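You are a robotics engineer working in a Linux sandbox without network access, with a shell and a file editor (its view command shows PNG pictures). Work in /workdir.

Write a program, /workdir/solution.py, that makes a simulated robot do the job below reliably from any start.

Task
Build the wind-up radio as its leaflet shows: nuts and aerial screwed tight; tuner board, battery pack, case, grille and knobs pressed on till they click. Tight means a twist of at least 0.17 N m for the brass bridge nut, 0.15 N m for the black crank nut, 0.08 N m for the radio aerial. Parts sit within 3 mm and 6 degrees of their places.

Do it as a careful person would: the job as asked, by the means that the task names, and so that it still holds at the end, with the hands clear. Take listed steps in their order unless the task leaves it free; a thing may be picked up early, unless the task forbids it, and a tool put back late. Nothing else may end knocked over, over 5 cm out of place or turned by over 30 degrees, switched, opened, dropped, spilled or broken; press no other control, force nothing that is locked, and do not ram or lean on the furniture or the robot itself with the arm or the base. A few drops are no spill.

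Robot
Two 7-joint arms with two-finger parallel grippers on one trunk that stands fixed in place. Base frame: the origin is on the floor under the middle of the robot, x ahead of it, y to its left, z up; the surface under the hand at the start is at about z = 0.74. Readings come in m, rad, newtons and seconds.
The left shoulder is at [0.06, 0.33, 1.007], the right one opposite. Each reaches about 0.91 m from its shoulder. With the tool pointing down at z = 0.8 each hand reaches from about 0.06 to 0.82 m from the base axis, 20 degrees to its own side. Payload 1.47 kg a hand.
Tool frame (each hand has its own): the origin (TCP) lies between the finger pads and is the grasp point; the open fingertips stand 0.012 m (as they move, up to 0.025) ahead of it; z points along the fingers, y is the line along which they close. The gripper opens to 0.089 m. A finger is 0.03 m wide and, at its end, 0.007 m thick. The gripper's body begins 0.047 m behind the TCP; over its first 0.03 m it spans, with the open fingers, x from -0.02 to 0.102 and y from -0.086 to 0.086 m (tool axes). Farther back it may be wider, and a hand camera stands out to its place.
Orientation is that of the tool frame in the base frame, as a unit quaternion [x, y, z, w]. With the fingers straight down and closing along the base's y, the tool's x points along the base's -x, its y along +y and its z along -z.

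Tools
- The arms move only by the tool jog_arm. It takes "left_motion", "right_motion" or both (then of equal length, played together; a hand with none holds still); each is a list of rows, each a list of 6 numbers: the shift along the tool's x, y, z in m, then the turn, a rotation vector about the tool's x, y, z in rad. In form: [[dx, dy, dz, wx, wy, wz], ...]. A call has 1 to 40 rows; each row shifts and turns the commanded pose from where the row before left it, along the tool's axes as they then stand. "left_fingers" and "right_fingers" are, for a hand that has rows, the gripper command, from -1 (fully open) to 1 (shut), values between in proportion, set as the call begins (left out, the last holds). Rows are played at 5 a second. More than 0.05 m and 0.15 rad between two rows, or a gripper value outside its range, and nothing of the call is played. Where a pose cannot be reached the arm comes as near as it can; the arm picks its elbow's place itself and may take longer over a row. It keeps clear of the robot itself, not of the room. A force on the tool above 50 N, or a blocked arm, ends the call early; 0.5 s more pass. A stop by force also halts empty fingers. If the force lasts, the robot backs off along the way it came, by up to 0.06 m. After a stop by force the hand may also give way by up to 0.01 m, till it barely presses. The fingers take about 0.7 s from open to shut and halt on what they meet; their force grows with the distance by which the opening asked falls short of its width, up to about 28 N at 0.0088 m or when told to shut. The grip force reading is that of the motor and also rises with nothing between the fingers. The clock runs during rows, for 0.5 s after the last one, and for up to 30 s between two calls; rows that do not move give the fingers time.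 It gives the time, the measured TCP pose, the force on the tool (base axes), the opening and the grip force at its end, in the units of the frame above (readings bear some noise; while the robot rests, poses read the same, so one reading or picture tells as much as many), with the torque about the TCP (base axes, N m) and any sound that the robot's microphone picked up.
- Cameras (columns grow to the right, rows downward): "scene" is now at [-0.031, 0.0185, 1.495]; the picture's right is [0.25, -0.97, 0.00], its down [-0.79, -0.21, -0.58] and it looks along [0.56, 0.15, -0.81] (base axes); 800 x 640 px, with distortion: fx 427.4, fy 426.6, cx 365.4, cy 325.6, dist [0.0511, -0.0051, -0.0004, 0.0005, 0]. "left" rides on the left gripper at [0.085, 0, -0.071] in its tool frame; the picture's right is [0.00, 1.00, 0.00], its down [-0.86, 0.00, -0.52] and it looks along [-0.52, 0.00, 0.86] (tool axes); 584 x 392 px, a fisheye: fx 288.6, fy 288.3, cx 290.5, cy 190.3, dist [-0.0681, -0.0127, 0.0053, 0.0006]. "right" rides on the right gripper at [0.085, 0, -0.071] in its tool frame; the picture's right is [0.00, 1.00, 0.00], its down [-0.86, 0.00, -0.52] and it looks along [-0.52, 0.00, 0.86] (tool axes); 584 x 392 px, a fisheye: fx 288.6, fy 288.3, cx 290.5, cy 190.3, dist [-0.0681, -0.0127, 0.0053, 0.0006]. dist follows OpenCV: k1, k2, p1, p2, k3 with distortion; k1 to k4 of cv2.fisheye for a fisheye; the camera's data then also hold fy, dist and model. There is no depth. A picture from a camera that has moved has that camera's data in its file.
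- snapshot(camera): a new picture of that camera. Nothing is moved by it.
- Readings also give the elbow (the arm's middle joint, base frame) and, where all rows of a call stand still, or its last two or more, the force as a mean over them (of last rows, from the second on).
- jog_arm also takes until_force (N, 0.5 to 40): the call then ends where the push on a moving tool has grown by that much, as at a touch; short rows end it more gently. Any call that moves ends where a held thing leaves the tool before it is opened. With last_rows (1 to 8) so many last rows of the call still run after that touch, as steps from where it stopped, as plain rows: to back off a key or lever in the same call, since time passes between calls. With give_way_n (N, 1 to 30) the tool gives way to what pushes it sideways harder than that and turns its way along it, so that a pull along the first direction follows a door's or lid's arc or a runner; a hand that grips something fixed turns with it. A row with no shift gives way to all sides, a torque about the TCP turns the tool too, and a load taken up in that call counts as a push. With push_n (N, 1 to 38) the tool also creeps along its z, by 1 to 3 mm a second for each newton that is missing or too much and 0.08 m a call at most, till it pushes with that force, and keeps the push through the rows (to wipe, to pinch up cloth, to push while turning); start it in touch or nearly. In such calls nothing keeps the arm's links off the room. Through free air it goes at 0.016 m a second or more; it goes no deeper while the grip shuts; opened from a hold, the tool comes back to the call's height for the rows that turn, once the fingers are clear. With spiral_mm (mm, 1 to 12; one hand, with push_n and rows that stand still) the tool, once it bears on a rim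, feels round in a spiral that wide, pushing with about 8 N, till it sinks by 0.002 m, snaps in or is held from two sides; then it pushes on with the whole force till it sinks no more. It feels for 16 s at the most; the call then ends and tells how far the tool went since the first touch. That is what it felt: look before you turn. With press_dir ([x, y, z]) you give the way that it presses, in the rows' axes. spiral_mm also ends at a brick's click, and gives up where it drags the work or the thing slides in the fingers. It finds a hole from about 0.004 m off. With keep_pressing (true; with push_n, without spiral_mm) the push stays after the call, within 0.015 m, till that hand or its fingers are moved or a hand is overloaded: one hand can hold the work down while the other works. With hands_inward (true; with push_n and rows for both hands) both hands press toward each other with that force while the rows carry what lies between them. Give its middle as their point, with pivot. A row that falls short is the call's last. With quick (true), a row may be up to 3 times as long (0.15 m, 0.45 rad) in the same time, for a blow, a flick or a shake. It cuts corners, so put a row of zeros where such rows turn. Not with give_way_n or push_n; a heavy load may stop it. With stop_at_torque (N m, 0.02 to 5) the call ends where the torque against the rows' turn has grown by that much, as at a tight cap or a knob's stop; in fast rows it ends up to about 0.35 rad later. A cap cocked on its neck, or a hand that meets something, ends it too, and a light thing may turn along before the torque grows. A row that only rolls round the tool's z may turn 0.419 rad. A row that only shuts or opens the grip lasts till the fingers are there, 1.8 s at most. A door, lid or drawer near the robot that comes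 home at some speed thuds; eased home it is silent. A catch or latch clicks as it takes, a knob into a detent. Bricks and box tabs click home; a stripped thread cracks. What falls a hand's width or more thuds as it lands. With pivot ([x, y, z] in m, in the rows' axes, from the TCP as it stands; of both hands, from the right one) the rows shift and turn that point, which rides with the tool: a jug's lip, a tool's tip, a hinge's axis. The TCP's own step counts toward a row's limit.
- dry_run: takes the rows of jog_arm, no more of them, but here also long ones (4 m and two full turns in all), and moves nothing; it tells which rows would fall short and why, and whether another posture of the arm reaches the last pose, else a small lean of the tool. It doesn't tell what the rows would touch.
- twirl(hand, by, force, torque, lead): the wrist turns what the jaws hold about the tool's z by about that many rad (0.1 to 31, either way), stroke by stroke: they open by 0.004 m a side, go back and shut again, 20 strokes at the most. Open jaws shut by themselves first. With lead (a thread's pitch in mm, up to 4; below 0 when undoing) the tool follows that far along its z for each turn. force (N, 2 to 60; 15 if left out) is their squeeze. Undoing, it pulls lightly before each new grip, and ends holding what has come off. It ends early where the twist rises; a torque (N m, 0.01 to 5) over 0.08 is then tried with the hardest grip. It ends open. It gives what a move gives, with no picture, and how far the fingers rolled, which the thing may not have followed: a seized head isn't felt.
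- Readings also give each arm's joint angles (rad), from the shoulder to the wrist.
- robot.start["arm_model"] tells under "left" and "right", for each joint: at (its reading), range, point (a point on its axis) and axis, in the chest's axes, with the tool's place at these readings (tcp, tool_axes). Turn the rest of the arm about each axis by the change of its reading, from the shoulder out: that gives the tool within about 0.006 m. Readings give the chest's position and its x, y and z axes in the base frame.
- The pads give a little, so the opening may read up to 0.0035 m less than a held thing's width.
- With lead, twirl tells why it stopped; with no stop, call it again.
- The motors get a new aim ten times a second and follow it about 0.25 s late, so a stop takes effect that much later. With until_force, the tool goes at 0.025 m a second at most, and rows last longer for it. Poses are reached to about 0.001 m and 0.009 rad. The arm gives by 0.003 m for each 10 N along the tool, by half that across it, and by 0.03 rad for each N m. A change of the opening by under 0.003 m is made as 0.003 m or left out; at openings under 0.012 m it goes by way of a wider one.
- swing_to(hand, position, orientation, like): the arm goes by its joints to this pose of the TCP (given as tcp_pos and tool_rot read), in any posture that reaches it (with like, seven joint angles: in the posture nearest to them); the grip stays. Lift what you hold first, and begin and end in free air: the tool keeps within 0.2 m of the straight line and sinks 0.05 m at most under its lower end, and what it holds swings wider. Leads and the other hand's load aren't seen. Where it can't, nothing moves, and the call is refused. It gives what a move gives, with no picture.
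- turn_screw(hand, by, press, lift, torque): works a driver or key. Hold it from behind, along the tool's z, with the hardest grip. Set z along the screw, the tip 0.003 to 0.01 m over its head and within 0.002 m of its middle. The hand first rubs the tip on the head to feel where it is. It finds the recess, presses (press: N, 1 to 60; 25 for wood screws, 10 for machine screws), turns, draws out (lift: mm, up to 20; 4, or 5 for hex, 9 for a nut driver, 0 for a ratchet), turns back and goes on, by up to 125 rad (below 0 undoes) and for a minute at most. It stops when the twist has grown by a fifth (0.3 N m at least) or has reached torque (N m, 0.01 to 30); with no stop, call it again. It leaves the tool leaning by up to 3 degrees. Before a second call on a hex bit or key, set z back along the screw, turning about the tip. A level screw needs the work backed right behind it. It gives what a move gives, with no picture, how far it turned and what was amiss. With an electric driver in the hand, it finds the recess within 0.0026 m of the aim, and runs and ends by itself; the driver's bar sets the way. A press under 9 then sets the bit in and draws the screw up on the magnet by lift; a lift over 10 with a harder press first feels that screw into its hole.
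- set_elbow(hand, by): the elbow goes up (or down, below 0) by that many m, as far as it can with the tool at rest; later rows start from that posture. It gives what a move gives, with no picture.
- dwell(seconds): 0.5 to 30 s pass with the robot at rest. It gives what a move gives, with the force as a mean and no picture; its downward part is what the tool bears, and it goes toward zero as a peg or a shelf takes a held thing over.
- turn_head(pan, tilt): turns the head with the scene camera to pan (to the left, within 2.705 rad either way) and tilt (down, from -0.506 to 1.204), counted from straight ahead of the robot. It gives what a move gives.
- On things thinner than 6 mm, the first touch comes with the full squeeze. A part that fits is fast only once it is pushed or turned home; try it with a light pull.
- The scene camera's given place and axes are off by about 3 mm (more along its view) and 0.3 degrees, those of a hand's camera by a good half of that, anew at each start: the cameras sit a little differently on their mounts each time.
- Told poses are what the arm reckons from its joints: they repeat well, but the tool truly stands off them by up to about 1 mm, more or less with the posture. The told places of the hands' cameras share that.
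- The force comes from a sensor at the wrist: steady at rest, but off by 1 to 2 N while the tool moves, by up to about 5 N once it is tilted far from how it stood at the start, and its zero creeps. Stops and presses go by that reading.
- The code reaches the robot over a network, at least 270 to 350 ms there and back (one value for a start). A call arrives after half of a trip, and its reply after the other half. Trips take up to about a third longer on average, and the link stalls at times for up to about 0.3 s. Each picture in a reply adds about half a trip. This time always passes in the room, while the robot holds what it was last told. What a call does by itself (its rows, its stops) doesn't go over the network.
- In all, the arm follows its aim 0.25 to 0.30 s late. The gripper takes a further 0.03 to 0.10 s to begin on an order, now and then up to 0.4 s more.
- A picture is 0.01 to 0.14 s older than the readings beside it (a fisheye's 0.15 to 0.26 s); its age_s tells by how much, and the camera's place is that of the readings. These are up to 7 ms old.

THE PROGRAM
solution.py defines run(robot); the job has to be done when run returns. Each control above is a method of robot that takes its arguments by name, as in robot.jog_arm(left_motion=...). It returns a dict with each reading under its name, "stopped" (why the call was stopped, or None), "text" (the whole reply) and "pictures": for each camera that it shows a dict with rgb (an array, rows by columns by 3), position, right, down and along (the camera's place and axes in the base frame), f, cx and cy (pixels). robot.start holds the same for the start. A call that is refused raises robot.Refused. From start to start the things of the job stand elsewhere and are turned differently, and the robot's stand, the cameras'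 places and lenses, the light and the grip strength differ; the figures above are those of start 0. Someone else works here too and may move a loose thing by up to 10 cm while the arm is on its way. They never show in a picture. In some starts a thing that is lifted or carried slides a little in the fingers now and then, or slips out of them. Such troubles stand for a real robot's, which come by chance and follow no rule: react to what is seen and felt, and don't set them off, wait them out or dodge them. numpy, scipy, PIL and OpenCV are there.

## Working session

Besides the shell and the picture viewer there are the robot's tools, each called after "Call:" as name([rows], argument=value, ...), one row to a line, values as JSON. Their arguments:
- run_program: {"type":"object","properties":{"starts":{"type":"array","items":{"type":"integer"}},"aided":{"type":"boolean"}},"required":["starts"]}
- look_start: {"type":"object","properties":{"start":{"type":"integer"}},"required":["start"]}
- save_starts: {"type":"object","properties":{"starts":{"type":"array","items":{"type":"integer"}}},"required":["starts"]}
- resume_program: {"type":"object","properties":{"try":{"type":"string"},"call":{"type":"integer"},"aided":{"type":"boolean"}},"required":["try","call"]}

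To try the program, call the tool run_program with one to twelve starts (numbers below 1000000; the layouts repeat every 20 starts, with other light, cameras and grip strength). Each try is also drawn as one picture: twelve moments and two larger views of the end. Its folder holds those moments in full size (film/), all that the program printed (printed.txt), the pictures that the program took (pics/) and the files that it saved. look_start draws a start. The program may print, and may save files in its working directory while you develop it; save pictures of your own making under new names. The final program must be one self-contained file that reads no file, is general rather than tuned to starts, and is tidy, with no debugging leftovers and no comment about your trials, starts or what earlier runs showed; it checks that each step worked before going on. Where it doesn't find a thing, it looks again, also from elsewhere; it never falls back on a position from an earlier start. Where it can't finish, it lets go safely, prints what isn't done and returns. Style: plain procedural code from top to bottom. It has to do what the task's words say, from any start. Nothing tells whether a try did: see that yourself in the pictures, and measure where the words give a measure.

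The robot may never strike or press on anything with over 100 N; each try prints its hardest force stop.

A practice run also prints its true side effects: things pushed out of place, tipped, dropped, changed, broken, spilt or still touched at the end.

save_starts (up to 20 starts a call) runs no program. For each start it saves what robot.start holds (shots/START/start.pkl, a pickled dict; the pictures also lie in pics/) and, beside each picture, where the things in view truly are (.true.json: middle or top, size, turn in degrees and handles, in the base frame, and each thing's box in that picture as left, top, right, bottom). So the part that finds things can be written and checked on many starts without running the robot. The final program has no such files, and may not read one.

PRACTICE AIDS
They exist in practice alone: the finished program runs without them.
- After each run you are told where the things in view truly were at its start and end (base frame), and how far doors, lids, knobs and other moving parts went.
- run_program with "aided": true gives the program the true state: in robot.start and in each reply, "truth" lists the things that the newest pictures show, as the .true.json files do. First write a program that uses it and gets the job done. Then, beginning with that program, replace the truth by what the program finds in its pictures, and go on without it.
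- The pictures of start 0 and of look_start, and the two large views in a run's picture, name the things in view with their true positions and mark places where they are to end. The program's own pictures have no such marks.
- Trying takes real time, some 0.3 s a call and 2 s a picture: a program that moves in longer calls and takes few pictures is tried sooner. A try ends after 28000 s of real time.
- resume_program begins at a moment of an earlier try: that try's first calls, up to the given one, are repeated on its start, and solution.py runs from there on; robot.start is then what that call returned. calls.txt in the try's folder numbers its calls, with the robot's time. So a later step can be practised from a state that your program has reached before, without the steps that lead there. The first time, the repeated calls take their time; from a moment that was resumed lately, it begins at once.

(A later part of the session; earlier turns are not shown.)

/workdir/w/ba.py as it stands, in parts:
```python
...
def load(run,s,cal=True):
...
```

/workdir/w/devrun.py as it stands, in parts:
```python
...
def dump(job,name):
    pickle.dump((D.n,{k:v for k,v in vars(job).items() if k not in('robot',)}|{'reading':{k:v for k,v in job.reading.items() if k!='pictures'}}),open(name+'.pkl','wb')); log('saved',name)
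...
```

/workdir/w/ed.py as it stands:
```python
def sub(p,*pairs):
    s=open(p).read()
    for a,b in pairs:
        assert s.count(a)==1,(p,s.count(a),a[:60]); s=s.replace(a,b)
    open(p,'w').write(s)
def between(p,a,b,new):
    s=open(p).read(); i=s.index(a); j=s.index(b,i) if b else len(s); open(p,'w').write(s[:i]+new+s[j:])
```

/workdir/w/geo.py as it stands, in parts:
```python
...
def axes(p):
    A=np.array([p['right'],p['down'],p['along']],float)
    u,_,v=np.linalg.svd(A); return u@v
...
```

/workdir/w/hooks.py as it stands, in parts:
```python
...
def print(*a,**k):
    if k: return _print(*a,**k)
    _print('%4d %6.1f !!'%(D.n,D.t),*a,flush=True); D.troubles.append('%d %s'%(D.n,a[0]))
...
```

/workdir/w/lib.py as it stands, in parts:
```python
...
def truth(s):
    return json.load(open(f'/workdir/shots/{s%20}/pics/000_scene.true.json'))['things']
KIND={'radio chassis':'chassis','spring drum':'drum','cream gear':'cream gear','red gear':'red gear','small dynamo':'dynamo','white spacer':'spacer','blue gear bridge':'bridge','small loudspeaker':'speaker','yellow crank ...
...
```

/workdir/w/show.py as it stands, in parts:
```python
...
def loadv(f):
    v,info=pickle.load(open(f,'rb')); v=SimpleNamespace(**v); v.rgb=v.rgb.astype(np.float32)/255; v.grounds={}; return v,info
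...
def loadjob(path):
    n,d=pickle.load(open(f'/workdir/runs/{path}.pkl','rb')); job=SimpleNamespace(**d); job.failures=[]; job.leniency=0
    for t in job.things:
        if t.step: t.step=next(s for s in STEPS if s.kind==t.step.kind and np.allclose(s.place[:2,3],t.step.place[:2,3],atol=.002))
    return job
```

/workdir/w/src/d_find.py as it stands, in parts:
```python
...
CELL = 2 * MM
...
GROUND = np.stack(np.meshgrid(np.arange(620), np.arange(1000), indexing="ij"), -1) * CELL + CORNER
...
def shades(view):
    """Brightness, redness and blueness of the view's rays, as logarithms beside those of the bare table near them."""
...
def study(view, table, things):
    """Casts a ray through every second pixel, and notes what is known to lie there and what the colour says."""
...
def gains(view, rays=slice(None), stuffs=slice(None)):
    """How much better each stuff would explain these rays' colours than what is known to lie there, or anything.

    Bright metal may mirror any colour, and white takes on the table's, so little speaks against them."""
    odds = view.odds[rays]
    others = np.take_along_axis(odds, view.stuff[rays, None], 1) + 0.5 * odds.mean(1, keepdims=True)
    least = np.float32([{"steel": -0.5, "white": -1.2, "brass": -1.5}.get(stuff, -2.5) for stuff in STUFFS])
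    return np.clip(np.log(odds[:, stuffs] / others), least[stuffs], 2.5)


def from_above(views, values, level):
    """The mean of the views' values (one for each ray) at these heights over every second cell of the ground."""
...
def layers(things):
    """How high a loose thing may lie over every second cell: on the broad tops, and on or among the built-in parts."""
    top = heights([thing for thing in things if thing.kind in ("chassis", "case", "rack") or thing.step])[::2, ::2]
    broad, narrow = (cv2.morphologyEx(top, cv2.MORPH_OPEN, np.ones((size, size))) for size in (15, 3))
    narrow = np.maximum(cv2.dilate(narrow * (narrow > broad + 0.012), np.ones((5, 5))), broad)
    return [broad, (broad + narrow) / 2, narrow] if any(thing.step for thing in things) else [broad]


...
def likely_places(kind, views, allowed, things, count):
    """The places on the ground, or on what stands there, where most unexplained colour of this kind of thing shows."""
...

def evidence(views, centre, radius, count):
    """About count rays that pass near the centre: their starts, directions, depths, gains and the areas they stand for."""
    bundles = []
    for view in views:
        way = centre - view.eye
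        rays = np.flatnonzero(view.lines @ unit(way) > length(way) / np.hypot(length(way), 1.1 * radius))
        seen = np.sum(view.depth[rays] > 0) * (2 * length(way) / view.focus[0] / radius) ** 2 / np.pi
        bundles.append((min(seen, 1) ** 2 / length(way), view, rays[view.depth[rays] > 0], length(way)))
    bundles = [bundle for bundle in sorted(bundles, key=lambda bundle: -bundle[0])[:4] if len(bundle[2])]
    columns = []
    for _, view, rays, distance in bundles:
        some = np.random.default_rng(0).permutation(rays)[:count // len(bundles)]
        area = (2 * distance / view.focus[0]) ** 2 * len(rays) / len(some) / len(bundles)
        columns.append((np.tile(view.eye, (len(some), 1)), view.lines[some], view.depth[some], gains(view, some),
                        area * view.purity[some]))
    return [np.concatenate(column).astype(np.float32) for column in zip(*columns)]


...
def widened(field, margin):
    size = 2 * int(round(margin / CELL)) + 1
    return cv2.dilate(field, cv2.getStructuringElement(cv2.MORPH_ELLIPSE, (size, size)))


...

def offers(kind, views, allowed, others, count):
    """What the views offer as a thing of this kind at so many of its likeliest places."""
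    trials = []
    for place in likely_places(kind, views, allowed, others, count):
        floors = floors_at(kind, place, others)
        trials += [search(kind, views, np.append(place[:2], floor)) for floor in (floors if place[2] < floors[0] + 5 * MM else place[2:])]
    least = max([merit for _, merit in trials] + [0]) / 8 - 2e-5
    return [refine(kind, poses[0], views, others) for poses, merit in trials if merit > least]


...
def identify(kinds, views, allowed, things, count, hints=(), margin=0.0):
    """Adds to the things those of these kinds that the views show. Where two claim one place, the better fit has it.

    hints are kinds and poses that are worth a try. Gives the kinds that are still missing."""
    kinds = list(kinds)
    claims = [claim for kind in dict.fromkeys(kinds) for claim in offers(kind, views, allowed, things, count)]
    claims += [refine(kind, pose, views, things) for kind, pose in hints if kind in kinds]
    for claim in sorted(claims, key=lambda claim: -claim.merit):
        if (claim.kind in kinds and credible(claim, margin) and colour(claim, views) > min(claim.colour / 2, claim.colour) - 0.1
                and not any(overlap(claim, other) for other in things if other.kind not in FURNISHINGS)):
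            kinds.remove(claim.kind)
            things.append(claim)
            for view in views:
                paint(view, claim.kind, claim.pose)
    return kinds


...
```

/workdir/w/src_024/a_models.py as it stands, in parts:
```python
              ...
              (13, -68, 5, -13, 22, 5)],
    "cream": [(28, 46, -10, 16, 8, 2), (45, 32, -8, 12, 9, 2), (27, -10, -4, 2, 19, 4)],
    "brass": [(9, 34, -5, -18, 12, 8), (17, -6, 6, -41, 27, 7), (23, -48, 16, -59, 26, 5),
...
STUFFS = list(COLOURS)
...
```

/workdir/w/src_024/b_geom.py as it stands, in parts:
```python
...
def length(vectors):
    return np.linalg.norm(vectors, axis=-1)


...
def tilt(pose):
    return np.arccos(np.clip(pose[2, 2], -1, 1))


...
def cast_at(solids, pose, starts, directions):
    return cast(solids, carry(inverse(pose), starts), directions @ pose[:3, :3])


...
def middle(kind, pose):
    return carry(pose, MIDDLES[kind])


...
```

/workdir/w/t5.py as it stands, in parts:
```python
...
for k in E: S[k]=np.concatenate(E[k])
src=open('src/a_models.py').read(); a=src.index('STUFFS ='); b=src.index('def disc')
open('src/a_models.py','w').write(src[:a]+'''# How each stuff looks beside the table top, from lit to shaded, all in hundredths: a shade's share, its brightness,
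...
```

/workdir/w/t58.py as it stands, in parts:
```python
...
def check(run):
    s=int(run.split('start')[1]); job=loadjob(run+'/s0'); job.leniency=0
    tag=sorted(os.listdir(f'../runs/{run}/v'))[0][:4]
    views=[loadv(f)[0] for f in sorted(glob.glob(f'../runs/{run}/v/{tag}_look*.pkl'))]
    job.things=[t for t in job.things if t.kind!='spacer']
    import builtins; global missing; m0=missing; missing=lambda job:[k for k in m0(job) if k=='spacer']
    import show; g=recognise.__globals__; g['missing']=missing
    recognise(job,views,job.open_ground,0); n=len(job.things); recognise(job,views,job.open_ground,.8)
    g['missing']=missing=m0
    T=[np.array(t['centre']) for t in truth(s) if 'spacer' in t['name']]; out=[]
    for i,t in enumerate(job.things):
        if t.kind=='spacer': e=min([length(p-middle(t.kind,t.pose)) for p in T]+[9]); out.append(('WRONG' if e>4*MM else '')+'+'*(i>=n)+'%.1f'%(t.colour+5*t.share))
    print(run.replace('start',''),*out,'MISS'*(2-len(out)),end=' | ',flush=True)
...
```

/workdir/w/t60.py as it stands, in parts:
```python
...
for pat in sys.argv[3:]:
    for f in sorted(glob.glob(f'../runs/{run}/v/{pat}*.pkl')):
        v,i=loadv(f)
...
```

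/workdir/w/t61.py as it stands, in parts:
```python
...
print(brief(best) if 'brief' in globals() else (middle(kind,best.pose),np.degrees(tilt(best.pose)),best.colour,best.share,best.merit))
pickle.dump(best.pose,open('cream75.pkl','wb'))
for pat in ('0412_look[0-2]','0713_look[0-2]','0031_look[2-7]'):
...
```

View /workdir/w/a.png

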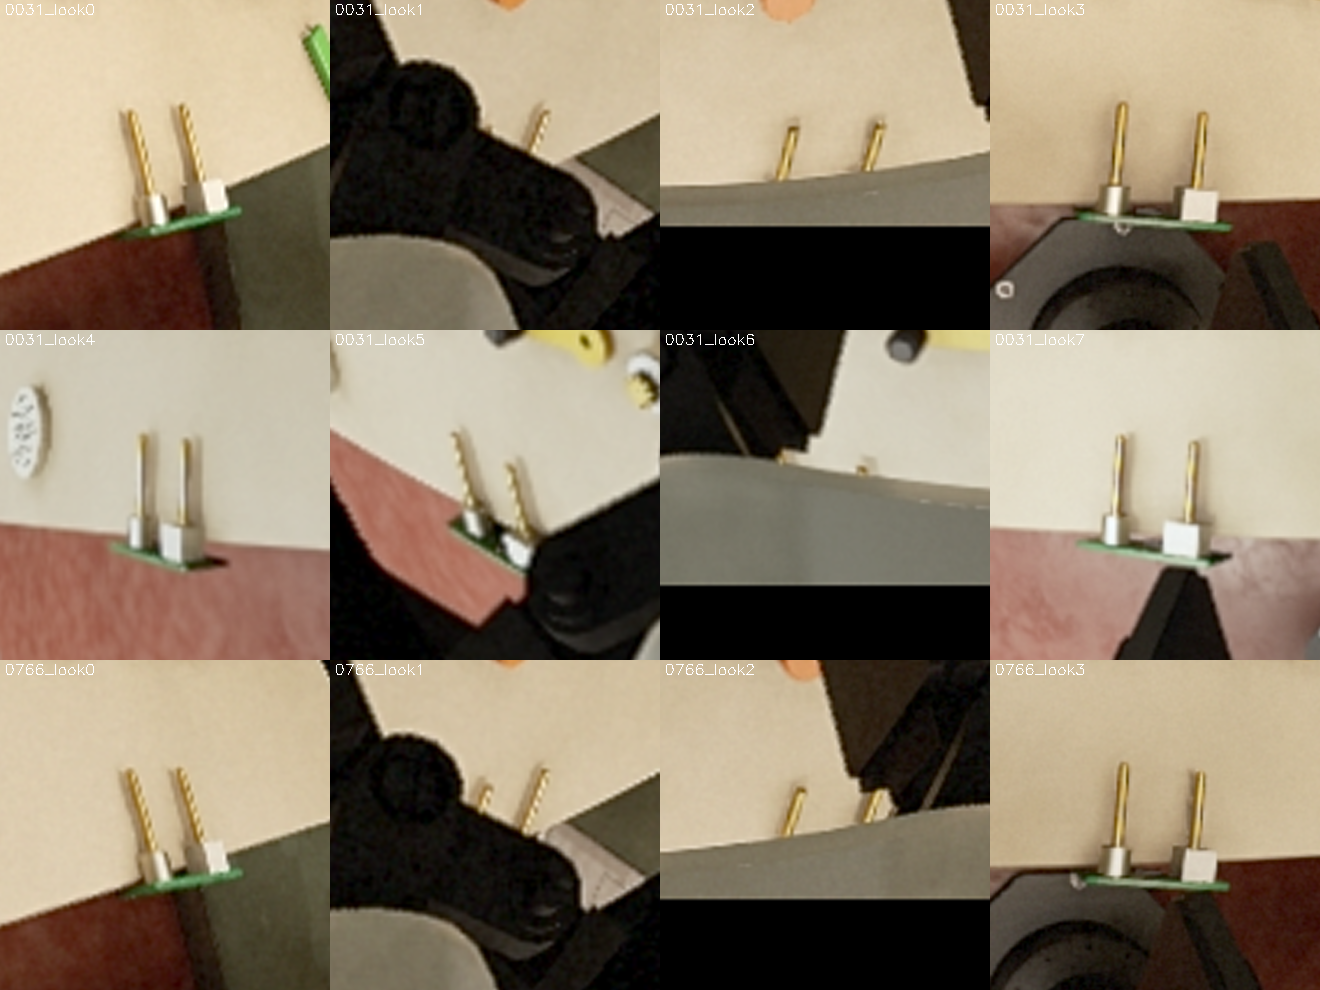

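```bash
cd /workdir/w; for r in ../runs/02[0-6]_start*; do [ -f $r/log.txt ] && awk -v r=$(basename $r) '/recognised/{n++; m=$0; sub(/.*missing/,"",m); if(n==2)a=m; last=m} /saved s0/{if(a!=" []") print r, a, "->", last, $2; exit}' $r/log.txt; done; grep -c "wasn't found" ../runs/02*/log.txt | grep -v ':0'
```

```text
020_start25  ->  [] 51.1
020_start33  ->  [] 40.2
020_start34  ->  [] 53.0
020_start35  ['cream gear'] ->  ['cream gear'] 190.9
020_start36  ->  [] 49.3
020_start38  ->  [] 39.8
021_start41  ->  [] 49.0
021_start51  ->  [] 47.6
021_start53  ->  [] 39.0
021_start54  ->  [] 39.8
021_start55  ->  [] 50.6
021_start59  ->  [] 49.0
021_start69  ->  [] 48.9
024_start62  ['spacer'] ->  ['spacer'] 225.7
024_start63  ['spacer', 'spacer'] ->  ['spacer'] 237.0
024_start72  ['drum'] ->  [] 109.6
026_start124  ['tuner'] ->  ['tuner'] 111.1
026_start71  ['brass nut'] ->  [] 145.8
026_start75  ['cream gear'] ->  ['cream gear', 'black nut'] 308.9
../runs/026_start124/log.txt:2
../runs/026_start75/log.txt:1
```

```bash
cd /workdir/w; grep -v ' \. ' ../runs/026_start71/log.txt | sed -n '/==== 6 bridge/,$p' | cut -c1-200 | head -40; cat src/f_plan.py
```

```text
 306  560.9 ==== 6 bridge
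 306  560.9 plan bridge[ 458. -201.  769.] tilt0 c2.1 s0.70 right cost 2.1  w26 th0 tip[1. 0. 2.] pick 0 0s
 313  570.4 refit bridge[ 459. -200.  770.] tilt0 c1.6 s0.75 [1.  0.7 0.3]
 319  585.3 DROP bridge [ 24.   7. 138.]
 321  587.9 !! bridge: the bridge slipped out of the fingers
 321  587.9 examine [0.46 0.07 0.74] 0.14588534705822415 0.0
 332  605.0 recognised bridge[474.  88. 769.] tilt130 c1.8 s0.60?; missing []
 332  605.0 plan failed bridge[474.  88. 769.] tilt130 c1.8 s0.60?
 332  605.0 !! bridge: no way was found to take the bridge
 332  605.0 examine [0.47 0.09 0.77] 0.14588534705822415 0.0
 342  627.8 recognised bridge[474.  88. 769.] tilt131 c1.7 s0.61?; missing []
 342  627.8 plan failed bridge[474.  88. 769.] tilt131 c1.7 s0.61?
 342  627.8 !! bridge: no way was found to take the bridge
 342  627.8 examine [0.47 0.09 0.77] 0.14588534705822415 0.0
 351  651.7 recognised bridge[473.  88. 770.] tilt131 c1.6 s0.59?; missing []
 351  651.7 plan failed bridge[473.  88. 770.] tilt131 c1.6 s0.59?
 351  651.7 !! bridge: no way was found to take the bridge
 351  651.7 examine [0.47 0.09 0.77] 0.14588534705822415 0.0
 361  673.8 recognised bridge[474.  88. 770.] tilt132 c1.5 s0.56?; missing []
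 361  673.8 plan failed bridge[474.  88. 770.] tilt132 c1.5 s0.56?
 361  673.8 !! bridge: no way was found to take the bridge
 361  673.8 examine [0.47 0.09 0.77] 0.14588534705822415 0.0
 370  693.9 recognised bridge[473.  88. 769.] tilt131 c1.3 s0.59?; missing []
 370  693.9 plan failed bridge[473.  88. 769.] tilt131 c1.3 s0.59?
 370  693.9 !! bridge: no way was found to take the bridge
 370  693.9 examine [0.47 0.09 0.77] 0.14588534705822415 0.0
 380  718.6 recognised bridge[473.  89. 769.] tilt131 c1.8 s0.58?; missing []
 380  718.6 plan failed bridge[473.  89. 769.] tilt131 c1.8 s0.58?
 380  718.6 !! bridge: no way was found to take the bridge
 380  718.6 examine [0.47 0.09 0.77] 0.14588534705822415 0.0
 391  741.1 recognised bridge[474.  88. 770.] tilt131 c1.2 s0.60?; missing []
 391  741.1 plan failed bridge[474.  88. 770.] tilt131 c1.2 s0.60?
 391  741.1 !! bridge: no way was found to take the bridge
 391  741.1 examine [0.47 0.09 0.77] 0.14588534705822415 0.0
 400  761.0 recognised bridge[474.  88. 768.] tilt131 c1.4 s0.60?; missing []
 400  761.0 plan failed bridge[474.  88. 768.] tilt131 c1.4 s0.60?
 400  761.0 !! bridge: no way was found to take the bridge
 400  761.0 examine [0.47 0.09 0.77] 0.14588534705822415 0.0
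 410  780.8 recognised bridge[474.  88. 769.] tilt131 c1.4 s0.58?; missing []
 410  780.8 plan failed bridge[474.  88. 769.] tilt131 c1.4 s0.58?


# ---------------------------------------------------------------------------------------------------- planning


def step(kind, x, y, z, entry, slack=4.5, finish="set"):
    """A part's place on the chassis, the height at which it first meets what takes it, how far over its place it may
    come to rest when lightly set in (all in mm), and how it is made fast."""
    return SimpleNamespace(kind=kind, place=frame(np.array([x, y, z]) * MM), entry=(entry - z) * MM, slack=slack * MM, finish=finish)


STEPS = [step("dynamo", 41.2, 35, 11.7, 21.5), step("drum", -50, 35, 12, 111),
         step("cream gear", -15, 35, 11.7, 54.5), step("red gear", 15, 35, 11.7, 54.5),
         step("spacer", -92, 35, 11.7, 64.5), step("spacer", 74, 35, 11.7, 64.5), step("bridge", -9, 35, 47, 111),
         step("brass nut", -92, 35, 53, 64.5, 8.7, "screw"), step("brass nut", 74, 35, 53, 64.5, 8.7, "screw"),
         step("battery", 94, -35, 12, 27.7, 12, "press"), step("tuner", 20, -35, 23.7, 32.5, 4.5, "press"),
         step("speaker", -68, -35, 11.7, 21.5), step("case", 0, 0, 11.7, 52, 4.5, "press"),
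         step("knob", -3, -31, 75.3, 85, 5, "press"), step("knob", 43, -31, 75.3, 85, 5, "press"),
         step("grille", -68, -35, 75, 80.7, 4.6, "press"), step("crank", -50, 35, 92, 111),
         step("aerial", 98, 45, 75.7, 85.7, 7.2, "screw"), step("black nut", -50, 35, 101, 111, 8, "screw")]

# Where a part may be pinched: the width, the direction of the pads' faces in degrees from its x, the upright line
# (x, y, z0, z1) midway between the pads in mm, and how much speaks against it.
HANDLES = {"dynamo": [(27.6, 0, 0, 0, 0, 21.8, 0)], "drum": [(16, 0, 0, 0, 14, 80, 0)], "spacer": [(15.6, 0, 0, 0, 0, 35.2, 0)],
           "cream gear": [(42.8, 0, 0, 0, 15, 24, 0), (12.8, 0, 0, 0, 24, 34.2, 0.5), (17.6, 0, 0, 0, 0, 15, 0.5)],
           "red gear": [(38.4, 0, 0, 0, 24, 33, 0), (13.2, 0, 0, 0, 0, 14.5, 0.5)], "bridge": [(26, 0, 1, 0, 0, 6, 0)],
           "brass nut": [(24, 0, 0, 0, 3, 14.2, 0)], "black nut": [(24.6, 0, 0, 0, 0, 16, 0)],
           "battery": [(28, 0, -2, 0, 1, 49, 0), (28, 0, 2, 0, 1, 49, 0), (14, 90, 0, 0, 1, 49, 0.3)],
           "tuner": [(64.4, 90, -0.7, 4, 3, 17.6, 0), (51.6, 90, 0, 4, 20, 61, 0.5), (19.6, 90, -23, 4, 4.5, 19.6, 2),
                     (16.8, 90, 23, 4, 4.5, 17.6, 2.5)], "case": [(20, 0, 0, 16.5, 63, 78, 0)],
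           "speaker": [(55.6, 0, 0, 0, 41.7, 48.3, 0), (32, 0, 0, 0, 0, 20, 0)],
           "knob": [(24.8, 0, 0, 0, 0, 15.8, 0)], "grille": [(57.8, 0, 0, 0, 0, 12.3, 0)],
           "crank": [(23.6, 0, 0, 0, 0, 8.6, 0), (13.4, 0, 26, 0, 0, 8.4, 0.5), (67.4, 90, 21.9, 0, 0, 8.4, 4)],
           "aerial": [(15.4, 0, 0, 0, 10, 31, 0), (5.6, 0, 0, 0, 31, 84, 0.5)]}
# From what slant, in degrees, a part that is let go on the table still comes to stand upright.
SLANTS = {"dynamo": 30, "drum": 20, "cream gear": 10, "red gear": 5, "spacer": 10, "brass nut": 20, "black nut": 25,
          "tuner": 35, "speaker": 10, "knob": 25, "grille": 75, "crank": 25, "bridge": 0, "case": 0}
PAD = np.array([14.7, 36]) * MM
PAD_PLACES = [(0, 1.3), (0, 5), (0, 9), (-11, 4), (11, 4), (-7, 7), (7, 7)]
REGRIP = 5.0


@functools.cache
def grips(kind):
    """All ways to hold this kind of thing: the tool's poses in its frame, the widths, and how insecure they are."""
    poses, widths, costs = [], [], []
    for width, side, x, y, z0, z1, dislike in HANDLES[kind]:
        tip, line = tip_reach(width * MM), np.linspace([x, y, z0], [x, y, z1], 40) * MM
        corners = np.array(list(itertools.product((-PAD[0], PAD[0]), np.array([-1, 1]) * (width / 2 * MM + GAP), [tip])))
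        anchors = np.linspace([x, y, z0 + 3], [x, y, z1 - 3], int(np.clip((z1 - z0) / 3, 2, 5))) * MM
        for yaw, lean in itertools.product((side, side + 180), range(0, 360, 10)):
            axes = pointing(np.radians(yaw), np.radians(lean))
            for anchor, (aside, depth) in itertools.product(anchors, PAD_PLACES):
                pose = frame(anchor - axes @ [aside * MM, 0, tip - depth * MM], axes)
                touch, hull = carry(inverse(pose), line), carry(inverse(pose), HULLS[kind])
                held = (z1 - z0) * np.mean((np.abs(touch[:, 0]) < PAD[0] - MM) & (np.abs(touch[:, 2] - tip + PAD[1] / 2) < PAD[1] / 2))
                beyond = np.abs(hull[:, 1]) - width / 2 * MM
                in_the_way = ((beyond > 0.6 * MM) & (np.abs(hull[:, 0]) < PAD[0] + 1.5 * MM)
                              & ((beyond < GAP + 0.015) | (hull[:, 2] < tip - 0.035)))
                if (held > min(6.5, 0.65 * (z1 - z0)) and (depth > 2 or lean % 180 == 0) and hull[:, 2].min() > -43 * MM
                        and not (in_the_way & (hull[:, 2] < tip + MM)).any()
                        and clearance(SHAPES[kind], carry(pose, corners)).min() > MM):
                    poses.append(pose)
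                    widths.append(width * MM)
                    costs.append(dislike + 0.03 * abs(aside) + 6 / min(held, 20) + 0.5 / depth + 0.6 * (lean > 0)
                                 + 5 * (length(hull - CAMERA[:3, 3]).min() < 0.065))
    return SimpleNamespace(poses=np.array(poses), widths=np.array(widths), costs=np.array(costs), gap=GAP)


def pinches(kind, pose):
    """Like grips, but any way at all to pinch a thing from above as it lies, with the fingers barely open."""
    closings = [pose[:3, 2], *(pose @ spins(kind)[:12])[:, :3, 1]] if kind in ROUND else pose[:3, :3].T
    centre, ticks, poses, widths, costs = middle(kind, pose), np.arange(-54, 55) * MM, [], [], []
    for closing, lean in itertools.product(closings, np.radians(range(-48, 49, 12))):
        if abs(closing[2]) > 0.5:
            continue
        along = rot(lean * closing) @ unit(closing * closing[2] - UP)
        axes = np.column_stack([np.cross(closing, along), closing, along])
        plane = centre + ticks[:, None, None] * axes[:, 0] + ticks[:, None] * along
        faces = [0.2 - cast_at(SHAPES[kind], pose, plane + 0.2 * side * closing, -side * closing)[0] for side in (1, -1)]
        faces = np.maximum.accumulate(np.maximum(faces, -1), 2)
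        held, swept = maximum_filter1d(faces, 23, 1)[:, ::4, :-5:2], maximum_filter1d(faces, 35, 1)[:, ::4, 5::2]
        top = ((carry(pose, HULLS[kind]) - centre) @ along).min()
        for row, column in np.argwhere((held > -1).all(0) & (swept - held < 0.3 * MM).all(0) & (held.sum(0) < OPEN - 6 * MM)):
            aside, tip, width = ticks[4 * row], ticks[2 * column + 4], round(held[:, row, column].sum(), 3)
            if tip - top < 0.05:
                place = centre + axes @ [aside, -np.diff(held[:, row, column])[0] / 2, tip - tip_reach(width)]
                poses += [inverse(pose) @ frame(place, axes * [side, side, 1]) for side in (1, -1)]
                widths += [width] * 2
                costs += [80 * np.hypot(aside, tip - 8 * MM)] * 2
    return SimpleNamespace(poses=np.reshape(poses, (-1, 4, 4)), widths=np.array(widths), costs=np.array(costs), gap=2.5 * MM)


def spins(kind):
    """The turns about its axis that leave a thing looking the same."""
    count = 24 if kind in ROUND else 2 if kind == "battery" else 1
    return np.array([frame(axes=rot([0, 0, 2 * np.pi * i / count])) for i in range(count)])


def levelled(kind, pose):
    """The pose of a round thing spun till its y is level."""
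    return pose @ frame(axes=rot([0, 0, np.arctan2(pose[2, 1], pose[2, 0]) * (kind in ROUND)]))


def backed(tools, by):
    return tools @ frame([0, 0, -by])


def awkwardness(job, grip, poses, chosen, ground):
    """For each pose of the thing and each chosen grip: the tool's pose, and how much it leans and is crowded."""
    tools = (poses[:, None] @ grip.poses[chosen]).reshape(-1, 4, 4)
    widths = np.tile(grip.widths[chosen], len(poses))
    lean = np.arccos(np.clip(-tools[:, 2, 2], -1, 1))
    cost = np.where((lean < 1.13) & (np.abs(tools[:, 2, 1]) < 0.5), 1.2 * lean ** 2 + 6 * tools[:, 2, 1] ** 2, np.inf)
    for width, back in itertools.product(set(widths), (0, 0.02, 0.04)):
        rows = np.flatnonzero(np.isfinite(cost) & (widths == width) & ((lean > 0.1) | (back == 0)))
        for some in np.array_split(rows, len(rows) // 300 + 1):
            cost[some] += crowding(job, backed(tools[some], back), width, ground, grip.gap) * (0.1 if back else 1)
    return tools, cost


def effort(job, grip, poses, chosen, ground, rise=0.09):
    """What it costs each hand, at each pose of the thing and by each chosen grip, to hold it there and lift it."""
    tools, cost = awkwardness(job, grip, poses, chosen, ground)
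    costs, rows = np.tile(cost, (2, 1)), np.flatnonzero(np.isfinite(cost))
    for (side, hand), some in itertools.product(enumerate(HANDS), np.array_split(rows, len(rows) // 500 + 1)):
        costs[side, some] += np.maximum(*(postures(job, hand, there, ground)[1] for there in (
            tools[some], frame([0, 0, rise]) @ tools[some]))) / 2
    return costs.reshape(2, len(poses), len(chosen))


def layings(kind):
    """The ways to put a thing down: its axes when let go, the number of the rest that it falls into, and the risk."""
    ways = []
    stands = [rest @ spin[:3, :3] for rest in rests(kind)[kind not in SLANTS:] for spin in spins(kind)[::12 if kind in ROUND else 1]]
    for number, stand in enumerate(stands):
        upright = stand[2, 2] > 0.99
        most = SLANTS[kind] if upright else 0 if stand[2, 2] < -0.99 else 20
        for slant, axis in itertools.product(range(-most, most + 1, 5), np.eye(3)[kind in ROUND:2]):
            ways.append((rot(np.radians(slant) * axis) @ stand, number, 2 * (slant / (most + 5)) ** 2 + 1.5 * (not upright)))
    return stands, *map(np.array, zip(*ways))


def free_spots(job, thing, goal):
    """Some roomy places on the table on the way from the thing to its goal, and what speaks against each."""
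    free = job.open_ground & job.table & (heights([other for other in job.things if other is not thing]) < TABLE + MM)
    room = cv2.distanceTransform(np.uint8(free), cv2.DIST_L2, 5)[::5, ::5].ravel() * CELL - min(RADII[thing.kind], 0.035)
    places = GROUND[::5, ::5].reshape(-1, 2)
    cost = np.where(room > 0.012, 25 * np.maximum(0.06 - room, 0) + 8 * np.maximum(np.abs(places[:, 0] - 0.45) - 0.13, 0)
                    + 2 * length(places - thing.pose[:2, 3]) + 3 * length(places - goal[:2, 3]), np.inf)
    spots = []
    while len(spots) < 14 and np.isfinite(cost.min()):
        spots.append((places[cost.argmin()], cost.min()))
        cost[length(places - spots[-1][0]) < 0.065] = np.inf
    return spots


def seats(job, step):
    """The poses in which a part sits rightly."""
    return job.chassis.pose @ step.place @ spins(step.kind)


def final_effort(job, step, ground):
    """For each hand and grip, what it costs to put the part in. Under a press, it slides up between the fingers."""
    grip = grips(step.kind)
    lean = np.arccos(np.clip(-grip.poses[:, 2, 2], -1, 1))
    allowed = np.flatnonzero(lean < (0.55 if step.kind in SLANTS else 1.13))
    poses = frame([0, 0, -3 * MM if step.finish == "press" else -0.5 * MM]) @ seats(job, step)
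    costs = np.full((2, len(lean)), np.inf)
    costs[:, allowed] = effort(job, grip, poses, allowed, ground, step.entry + 0.045).min(1)
    return costs + grip.costs + 2 * lean


def move_plan(cost, side, grip, number, pose, laying=None):
    """A way to go on with a part: the hand, its grip on the part, the part's pose as that grip sees it, and the pose
    in which to lay it down afresh (None if it goes straight to its place)."""
    return SimpleNamespace(cost=cost, hand=HANDS[side], grip=grip.poses[number], width=grip.widths[number], gap=grip.gap,
                           pose=pose, laying=laying)


def taking_effort(job, grip, poses, chosen, ground):
    """The effort of taking a part, which grows the more the try is like one that has failed."""
    costs = effort(job, grip, poses, chosen, ground)
    for hand, failed in job.failures:
        likeness = np.einsum("pij,gjk,ik->pg", poses[:, :3, :3], grip.poses[chosen, :3, :3], failed[:3, :3])
        costs[HANDS.index(hand)] += 0.5 + 2.5 * np.exp(3 * (likeness - 3)) + 0.5 * job.random.random(likeness.shape)
    return costs


def plan(job, thing, step):
    """The best way to go on with a part: straight to its place, by way of the table, or just out of a tight spot."""
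    kind, ground, grip = thing.kind, terrain(job, thing), grips(thing.kind)
    poses = levelled(kind, thing.pose) @ spins(kind)[:12 if kind in ROUND else 1]
    final, spots, plans = final_effort(job, step, ground), free_spots(job, thing, seats(job, step)[0]), []
    chosen = np.flatnonzero(np.isfinite(final).any(0))
    direct = taking_effort(job, grip, poses, chosen, ground) + final[:, None, chosen]
    if np.isfinite(direct).any():
        side, spin, number = np.unravel_index(direct.argmin(), direct.shape)
        plans.append(move_plan(direct.min(), side, grip, chosen[number], poses[spin]))
    if spots and direct.min(initial=np.inf) > final.min() + REGRIP + 3:
        plans += detours(job, kind, poses, final, spots, ground)
    if spots and (not plans or len(job.failures) % 4 == 3):
        plans = rescues(job, kind, poses[0], spots, ground) or plans
    if not plans:
        thing.sure = False
        raise Trouble(f"no way was found to take the {kind}")
    return min(plans, key=lambda plan: plan.cost)


def laid_out(kind, attitude, spots):
    """The poses of a thing with this attitude on the table, at each spot and turned twelve ways about the vertical."""
    lying = np.array([resting(kind, yaw @ attitude, (0, 0), TABLE) for yaw in rot(np.outer(np.arange(12) * np.pi / 6, UP))])
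    return np.concatenate([frame([*place, 0]) @ lying for place, _ in spots])


def laying_effort(job, kind, grip, number, start, attitude, spots, ground):
    """The poses of a part with this attitude on the spots, and what it costs each hand to bring it there by this grip."""
    lying = laid_out(kind, attitude, spots)
    turn = 3 - np.trace(lying[:, :3, :3] @ start[:3, :3].T, axis1=1, axis2=2)
    taken = (ground[2][cells(placed(lying, SKINS[kind]))] > TABLE + MM).any(1)
    costs = np.where(taken, np.inf, 0.15 * turn + np.repeat([cost for _, cost in spots], len(lying) // len(spots)))
    return lying, costs + effort(job, grip, lying, [number], ground)[..., 0]


def detours(job, kind, poses, final, spots, ground):
    """Good plans for laying a part down so that it can be taken better."""
    grip, plans = grips(kind), []
    stands, axes, outcomes, risks = layings(kind)
    every, bare = np.arange(len(grip.costs)), [np.full_like(ground[0], TABLE)] * 4

    def on_bare_table(attitudes):
        lying = np.array([resting(kind, attitude, (0.5, 0.2), TABLE) for attitude in attitudes])
        return awkwardness(job, grip, lying, every, bare)[1].reshape(len(lying), -1)

    taking, laying, onward = on_bare_table(stands), on_bare_table(axes) + risks[:, None] + grip.costs + REGRIP, final
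    for _ in range(3):
        prospects = laying + (taking + onward.min(0)).min(1)[outcomes, None]
        onward = np.minimum(final, prospects.min(0) + REGRIP)
    chosen = np.flatnonzero(np.isfinite(prospects.min(0)))
    first = taking_effort(job, grip, poses, chosen, ground)

    @functools.cache
    def afterwards(outcome):
        costs = taking[outcome] + onward
        numbers = np.unique(np.argsort(costs + 0.3 * job.random.random(costs.shape))[:, :8])
        costs = effort(job, grip, laid_out(kind, stands[outcome], spots), numbers, ground) + onward[:, None, numbers]
        costs = costs.min((0, 2)).reshape(len(spots), -1)
        return costs.min(1).repeat(costs.shape[1]) if kind in ROUND and abs(stands[outcome][2, 2]) > 0.99 else costs.ravel()

    hopes = first.min(1) + prospects.min(0)[chosen]
    for side, column in zip(*np.unravel_index(np.argsort(hopes.ravel())[:40], hopes.shape)):
        if hopes[side, column] >= min([plan.cost for plan in plans] + [np.inf]) - 4:
            break
        number, start = chosen[column], poses[first[side, :, column].argmin()]
        for way in np.argsort(prospects[:, number])[:4]:
            if np.isfinite(prospects[way, number]):
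                lying, costs = laying_effort(job, kind, grip, number, start, axes[way], spots, ground)
                costs = (costs[side] + afterwards(outcomes[way]) + first[side, :, column].min() + risks[way]
                         + grip.costs[number] + REGRIP)
                if np.isfinite(costs.min()):
                    plans.append(move_plan(costs.min(), side, grip, number, start, lying[costs.argmin()]))
    return plans


def rescues(job, kind, pose, spots, ground):
    """Good plans for picking a part out of a tight spot, to lay it down in the open just as it is."""
    grip, plans = pinches(kind, pose), []
    first = taking_effort(job, grip, pose[None], np.arange(len(grip.costs)), ground)[:, 0] + grip.costs
    for side, number in zip(*np.unravel_index(np.argsort(first.ravel())[:20], first.shape)):
        lying, costs = laying_effort(job, kind, grip, number, pose, pose[:3, :3], spots, ground)
        costs = costs[side] + first[side, number]
        if np.isfinite(costs.min()):
            plans.append(move_plan(costs.min(), side, grip, number, pose, lying[costs.argmin()]))
    return plans
```

```bash
cd /workdir/w; cat > t62.py <<'E'
from show import *
# cream shades over all runs where the gear is known
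rows=[]
for r in sorted(glob.glob('../runs/02[0-6]_start*')):
    run=os.path.basename(r)
    if not os.path.exists(r+'/s0.pkl'): continue
    job=loadjob(run+'/s0'); ts=[t for t in job.things if t.kind=='cream gear']; s=int(run.split('start')[1])
    P=pickle.load(open('cream75.pkl','rb')) if s%20==15 else ts[0].pose if ts else None
    if P is None or (s%20 not in(8,15) and s%3): continue
    tag=sorted(os.listdir(r+'/v'))[0][:4]; S=[]
    for f in sorted(glob.glob(f'{r}/v/{tag}_look*.pkl')):
        v=loadv(f)[0]
        if length(v.eye-P[:3,3])>.48: continue
        study(v,job.table,[t for t in job.things if t.kind!='cream gear']); sh=shades(v)
        d,st=cast_at(SHAPES['cream gear'],P,v.eye,v.lines); m=(d<v.depth)&(v.purity>.6)&(st==STUFFS.index('cream')); S.append(sh[m])
    S=np.concatenate(S); rows.append((run,S)); print(run,round(np.degrees(tilt(P))),len(S),(np.percentile(S,[15,50,85],axis=0).T*100).round().astype(int).tolist())
pickle.dump(rows,open('creamshades.pkl','wb'))
E
python3 t62.py
```

```text
020_start21 0 409 [[35, 41, 44], [-9, -8, -7], [10, 12, 14]]
020_start27 0 365 [[41, 46, 49], [-10, -10, -9], [14, 17, 18]]
020_start33 0 164 [[33, 42, 51], [-9, -8, -8], [9, 11, 13]]
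020_start35 46 310 [[-5, 8, 14], [-3, -3, -1], [-1, 3, 4]]
020_start36 0 393 [[42, 50, 56], [-10, -9, -8], [12, 13, 16]]
021_start45 0 293 [[32, 40, 45], [-10, -10, -8], [13, 16, 19]]
021_start51 0 352 [[41, 43, 47], [-10, -9, -8], [15, 17, 18]]
021_start54 0 318 [[40, 46, 50], [-9, -8, -7], [14, 16, 17]]
021_start55 46 416 [[-20, 2, 10], [-6, -4, -2], [-2, 2, 4]]
021_start57 0 283 [[41, 49, 53], [-11, -11, -9], [11, 13, 14]]
021_start69 0 440 [[30, 37, 41], [-8, -8, -6], [11, 13, 14]]
024_start60 0 575 [[40, 48, 58], [-10, -9, -8], [11, 13, 15]]
024_start63 0 483 [[30, 34, 41], [-8, -6, -5], [11, 13, 14]]
024_start68 46 255 [[0, 6, 13], [-6, -5, -4], [3, 4, 7]]
024_start72 0 393 [[22, 27, 28], [-5, -4, -4], [7, 8, 9]]
026_start66 0 331 [[35, 41, 43], [-8, -7, -7], [12, 14, 15]]
026_start75 46 342 [[-4, 5, 13], [-3, -2, -1], [-1, 1, 5]]
026_start78 0 429 [[34, 40, 44], [-9, -9, -8], [11, 13, 15]]
026_start87 0 514 [[35, 40, 43], [-9, -8, -7], [15, 18, 19]]
026_start96 0 472 [[34, 39, 48], [-9, -8, -8], [13, 15, 18]]
```

```bash
cd /workdir/w; cp -r src src_026; cat > e1.py <<'E'
from ed import *
sub('src/a_models.py',('''    "cream": [(28, 46, -10, 16, 8, 2), (45, 32, -8, 12, 9, 2), (27, -10, -4, 2, 19, 4)],''','''    "cream": [(25, 46, -10, 16, 8, 2), (35, 32, -8, 12, 9, 2), (20, 6, -4, 3, 9, 2), (20, -15, -4, 2, 19, 4)],'''))
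sub('src/d_find.py',('''    Bright metal may mirror any colour, and white takes on the table's, so little speaks against them."""''','''    Bright metal may mirror any colour, and pale stuffs take on the table's, so little speaks against them."""'''),
('''{"steel": -0.5, "white": -1.2, "brass": -1.5}''','''{"steel": -0.5, "cream": -0.8, "white": -1.2, "brass": -1.5}'''),
('''def evidence(views''','''def odd_places(views, allowed, count):
    """The places on the table where most edges show that no known thing accounts for."""
    values = []
    for view in views:
        bare = ((view.stuff == STUFFS.index("table")) & (view.depth > 0)).reshape(view.size)
        values.append(cv2.erode(np.uint8(bare), np.ones((7, 7))).ravel() * np.maximum(0.9 - view.purity, 0))
    level = layers([])[0]
    votes = cv2.GaussianBlur(from_above(views, values, level + 0.01), (0, 0), 3) * allowed[::2, ::2]
    peaks = np.ravel(votes * (votes == widened(votes, 10 * CELL)))
    best = np.argsort(-peaks)[:count]
    row, column = np.unravel_index(best[peaks[best] > 0.005], level.shape)
    odd_places.v = peaks[best]
    return np.column_stack([GROUND[2 * row, 2 * column], level[row, column]])


def evidence(views'''))
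E
python3 e1.py; cat > t63.py <<'E'
from show import *
def check(run):
    s=int(run.split('start')[1]); job=loadjob(run+'/s0'); tag=sorted(os.listdir(f'../runs/{run}/v'))[0][:4]
    views=[loadv(f)[0] for f in sorted(glob.glob(f'../runs/{run}/v/{tag}_look*.pkl'))]; all_=job.things; out=[]
    T=[(KIND[t['name']],np.array(t['centre'])) for t in truth(s) if t['name'] in KIND]
    for kind in ('tuner','cream gear','spacer','dynamo','brass nut','drum'):
        p=[p for k,p in T if k==kind]
        if not p: continue
        job.things=[t for t in all_ if not(t.kind==kind and length((middle(kind,t.pose)-p[0])[:2])<.02)]
        for v in views: study(v,job.table,job.things)
        ok=job.open_ground&bare(job)
        a=odd_places(views,ok,6); d=length(a[:,:2]-p[0][:2]); i=np.flatnonzero(d<RADII[kind]*.8+.005)
        b=likely_places(kind,views,ok,job.things,10); j=np.flatnonzero(length(b[:,:2]-p[0][:2])<RADII[kind]*.8+.005)
        out.append('%s %s/%s'%(kind[:3],'%d:%.0f(%.0f)'%(i[0],odd_places.v[i[0]]*1e3,odd_places.v[int(i[0]==0)]*1e3) if len(i) else '-',j[0] if len(j) else '-'))
    print(run.replace('start',''),*out,flush=True)
for r in sys.argv[1:]: check(r)
E
(python3 t63.py 026_start124 026_start75 026_start71 024_start62 024_start63 024_start72 > o1 &  python3 t63.py 020_start35 024_start64 026_start80 026_start66 026_start61 024_start68 > o2; wait); cat o1 o2
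```

```text
026_124 tun 0:184(67)/- cre 0:190(184)/0 spa 1:124(184)/1 dyn 0:217(184)/3 bra 0:224(184)/0 dru 0:291(184)/0
026_75 tun 0:282(236)/0 cre -/0 spa 1:126(236)/0 dyn 1:200(236)/1 bra 1:229(236)/0 dru 0:240(236)/0
026_71 tun 0:335(38)/1 cre 0:163(38)/0 spa 0:143(38)/4 dyn 0:242(38)/1 bra 0:198(38)/0 dru 0:275(38)/0
024_62 tun 0:295(148)/0 cre -/0 spa 1:130(148)/1 dyn 0:222(148)/0 bra 0:235(148)/0 dru 0:250(148)/0
024_63 tun 0:282(123)/0 cre 0:173(123)/0 spa 1:96(123)/1 dyn 0:219(123)/0 bra 0:185(52)/0 dru 0:298(123)/0
024_72 tun 0:279(29)/0 cre 0:141(29)/0 spa 0:97(29)/0 dyn 0:175(29)/0 bra 0:268(29)/0 dru 0:240(29)/0
020_35 tun 0:295(101)/0 cre 1:97(101)/0 spa 0:147(101)/0 dyn 0:241(101)/1 bra 0:280(101)/0 dru 0:316(101)/0
024_64 tun 0:144(144)/1 cre 0:155(17)/0 spa 0:110(27)/0 dyn 0:191(27)/0 bra 0:232(27)/0 dru 0:255(27)/0
026_80 tun 0:318(46)/0 cre -/0 spa 0:64(46)/0 dyn 0:256(46)/0 bra 0:103(46)/0 dru 0:295(46)/0
026_66 tun 0:314(47)/0 cre 0:173(47)/0 spa 0:108(47)/0 dyn 0:215(47)/0 bra 0:158(47)/0 dru -/0
026_61 tun 0:249(75)/0 cre 0:179(75)/0 spa -/0 dyn 0:172(75)/0 bra 0:200(75)/0 dru 0:309(75)/0
024_68 tun 0:300(221)/0 cre 1:126(221)/0 spa -/0 dyn 0:238(221)/0 bra 0:248(221)/0 dru 0:292(221)/0
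```

```bash
cd /workdir/w; cat > e2.py <<'E'
from ed import *
sub('src/d_find.py',('''    odd_places.v = peaks[best]
''',''),('peaks[best] > 0.005','peaks[best] > 0.04'),
('''def offers(kind, views, allowed, others, count):
    """What the views offer as a thing of this kind at so many of its likeliest places."""
    trials = []
    for place in likely_places(kind, views, allowed, others, count):
''','''def offers(kind, views, places, others):
    """What the views offer as a thing of this kind at about these places."""
    trials = []
    for place in places:
'''),
('''    kinds = list(kinds)
    claims = [claim for kind in dict.fromkeys(kinds) for claim in offers(kind, views, allowed, things, count)]
''','''    kinds, odd = list(kinds), odd_places(views, allowed, count // 3) if count > 4 else []
    claims = [claim for kind in dict.fromkeys(kinds)
              for claim in offers(kind, views, [*likely_places(kind, views, allowed, things, count), *odd], things)]
'''))
E
python3 e2.py; cat > t64.py <<'E'
from show import *
run,state,kind=sys.argv[1:4]; job=loadjob(run+'/'+state); job.things=[t for t in job.things if t.kind!=kind]
for pat in sys.argv[4:]:
    views=[loadv(f)[0] for f in sorted(glob.glob(f'../runs/{run}/v/{pat}_look*.pkl'))]
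    for v in views: study(v,job.table,job.things)
    ok=job.open_ground&bare(job)
    if len(views)<4: c=views[0].eye+views[0].axes[2]*.18; ok&=length(GROUND-c[:2])<.09
    for name,pl in (('col',likely_places(kind,views,ok,job.things,4)),('odd',odd_places(views,ok,3))):
        print(pat,name,(pl[:,:2]*1e3).round().tolist(),*['%s t%.0f c%.1f s%.2f=%.1f;'%((middle(kind,c.pose)*1e3).round(),np.degrees(tilt(c.pose)),c.colour,c.share,c.colour+5*c.share) for c in offers(kind,views,pl,job.things)])
E
python3 t64.py 026_start75 end "cream gear" 0031 0238 0341 0412 0713; python3 t64.py 026_start124 s0 tuner 0031;  python3 t64.py 026_start124 s10 tuner 0766 0813 0859
```

```text
0031 col [[364.0, -140.0], [444.0, -312.0], [296.0, -276.0], [452.0, -216.0], [428.0, 52.0], [344.0, -220.0]] [ 368. -144.  761.] t125 c0.7 s0.31=2.3; [ 440. -306.  761.] t101 c0.2 s0.03=0.4; [ 456. -215.  769.] t66 c0.2 s0.18=1.0; [428.  45. 767.] t97 c0.1 s0.14=0.8;
0031 odd [[672.0, -328.0], [640.0, 72.0], [688.0, 524.0]] [ 650. -321.  758.] t46 c-0.1 s0.26=1.2; [655. 546. 760.] t44 c-0.3 s0.29=1.2;
0238 col [[452.0, -320.0], [428.0, -268.0], [364.0, -144.0], [420.0, 52.0], [520.0, 276.0], [552.0, 100.0]] [ 451. -322.  764.] t122 c0.1 s0.03=0.2; [ 428. -279.  762.] t139 c0.2 s0.04=0.4; [ 368. -148.  761.] t125 c0.5 s0.29=2.0; [427.  44. 765.] t117 c0.0 s0.10=0.5; [507. 274. 758.] t97 c-0.0 s0.10=0.5;
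0238 odd [[372.0, -160.0], [688.0, 512.0], [672.0, 420.0]] [ 368. -146.  761.] t125 c0.4 s0.26=1.7;
0341 col [[364.0, -140.0], [448.0, -320.0], [416.0, 56.0], [444.0, -244.0], [316.0, -124.0], [540.0, 188.0]] [ 367. -145.  758.] t46 c0.6 s0.41=2.6; [ 449. -318.  758.] t47 c0.1 s0.03=0.3; [426.  50. 761.] t125 c-0.0 s0.16=0.8; [ 445. -256.  760.] t66 c0.1 s0.10=0.6; [546. 192. 768.] t52 c0.3 s0.43=2.5;
0341 odd [[372.0, -156.0], [676.0, 448.0], [688.0, 516.0]] [ 367. -145.  761.] t125 c0.7 s0.36=2.5;
0412 col [[360.0, -144.0]] [ 367. -145.  757.] t46 c0.6 s0.40=2.6;
0412 odd [[376.0, -152.0]] [ 367. -146.  757.] t46 c0.6 s0.41=2.6;
0713 col [[368.0, -144.0], [328.0, -208.0]] [ 368. -144.  756.] t46 c2.0 s0.55=4.7; [ 321. -205.  761.] t125 c0.3 s0.06=0.6;
0713 odd [[368.0, -148.0]] [ 368. -144.  756.] t46 c2.0 s0.56=4.8;
0031 col [[472.0, 40.0]] [445.  59. 758.] t0 c-1.0 s0.09=-0.6;
0031 odd [[364.0, 160.0], [604.0, -36.0]] [588.   3. 758.] t0 c-0.1 s0.13=0.5;
0766 col [[472.0, 40.0]]
0766 odd [[360.0, 116.0], [364.0, 160.0], [608.0, -28.0]] [352. 139. 747.] t90 c0.8 s0.59=3.8; [352. 140. 747.] t90 c0.9 s0.59=3.9;
0813 col [[472.0, 44.0]] [469.  54. 758.] t0 c-0.7 s0.13=-0.1;
0813 odd [[360.0, 116.0], [360.0, 160.0], [608.0, -20.0]] [352. 139. 747.] t90 c0.6 s0.57=3.5; [352. 139. 747.] t90 c0.7 s0.56=3.5;
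0859 col [[472.0, 44.0]]
0859 odd [[360.0, 116.0], [360.0, 160.0], [604.0, -32.0]] [340. 141. 758.] t0 c-0.7 s0.23=0.5; [352. 139. 747.] t90 c0.9 s0.60=3.9; [576. -13. 758.] t0 c-0.2 s0.18=0.7;
```

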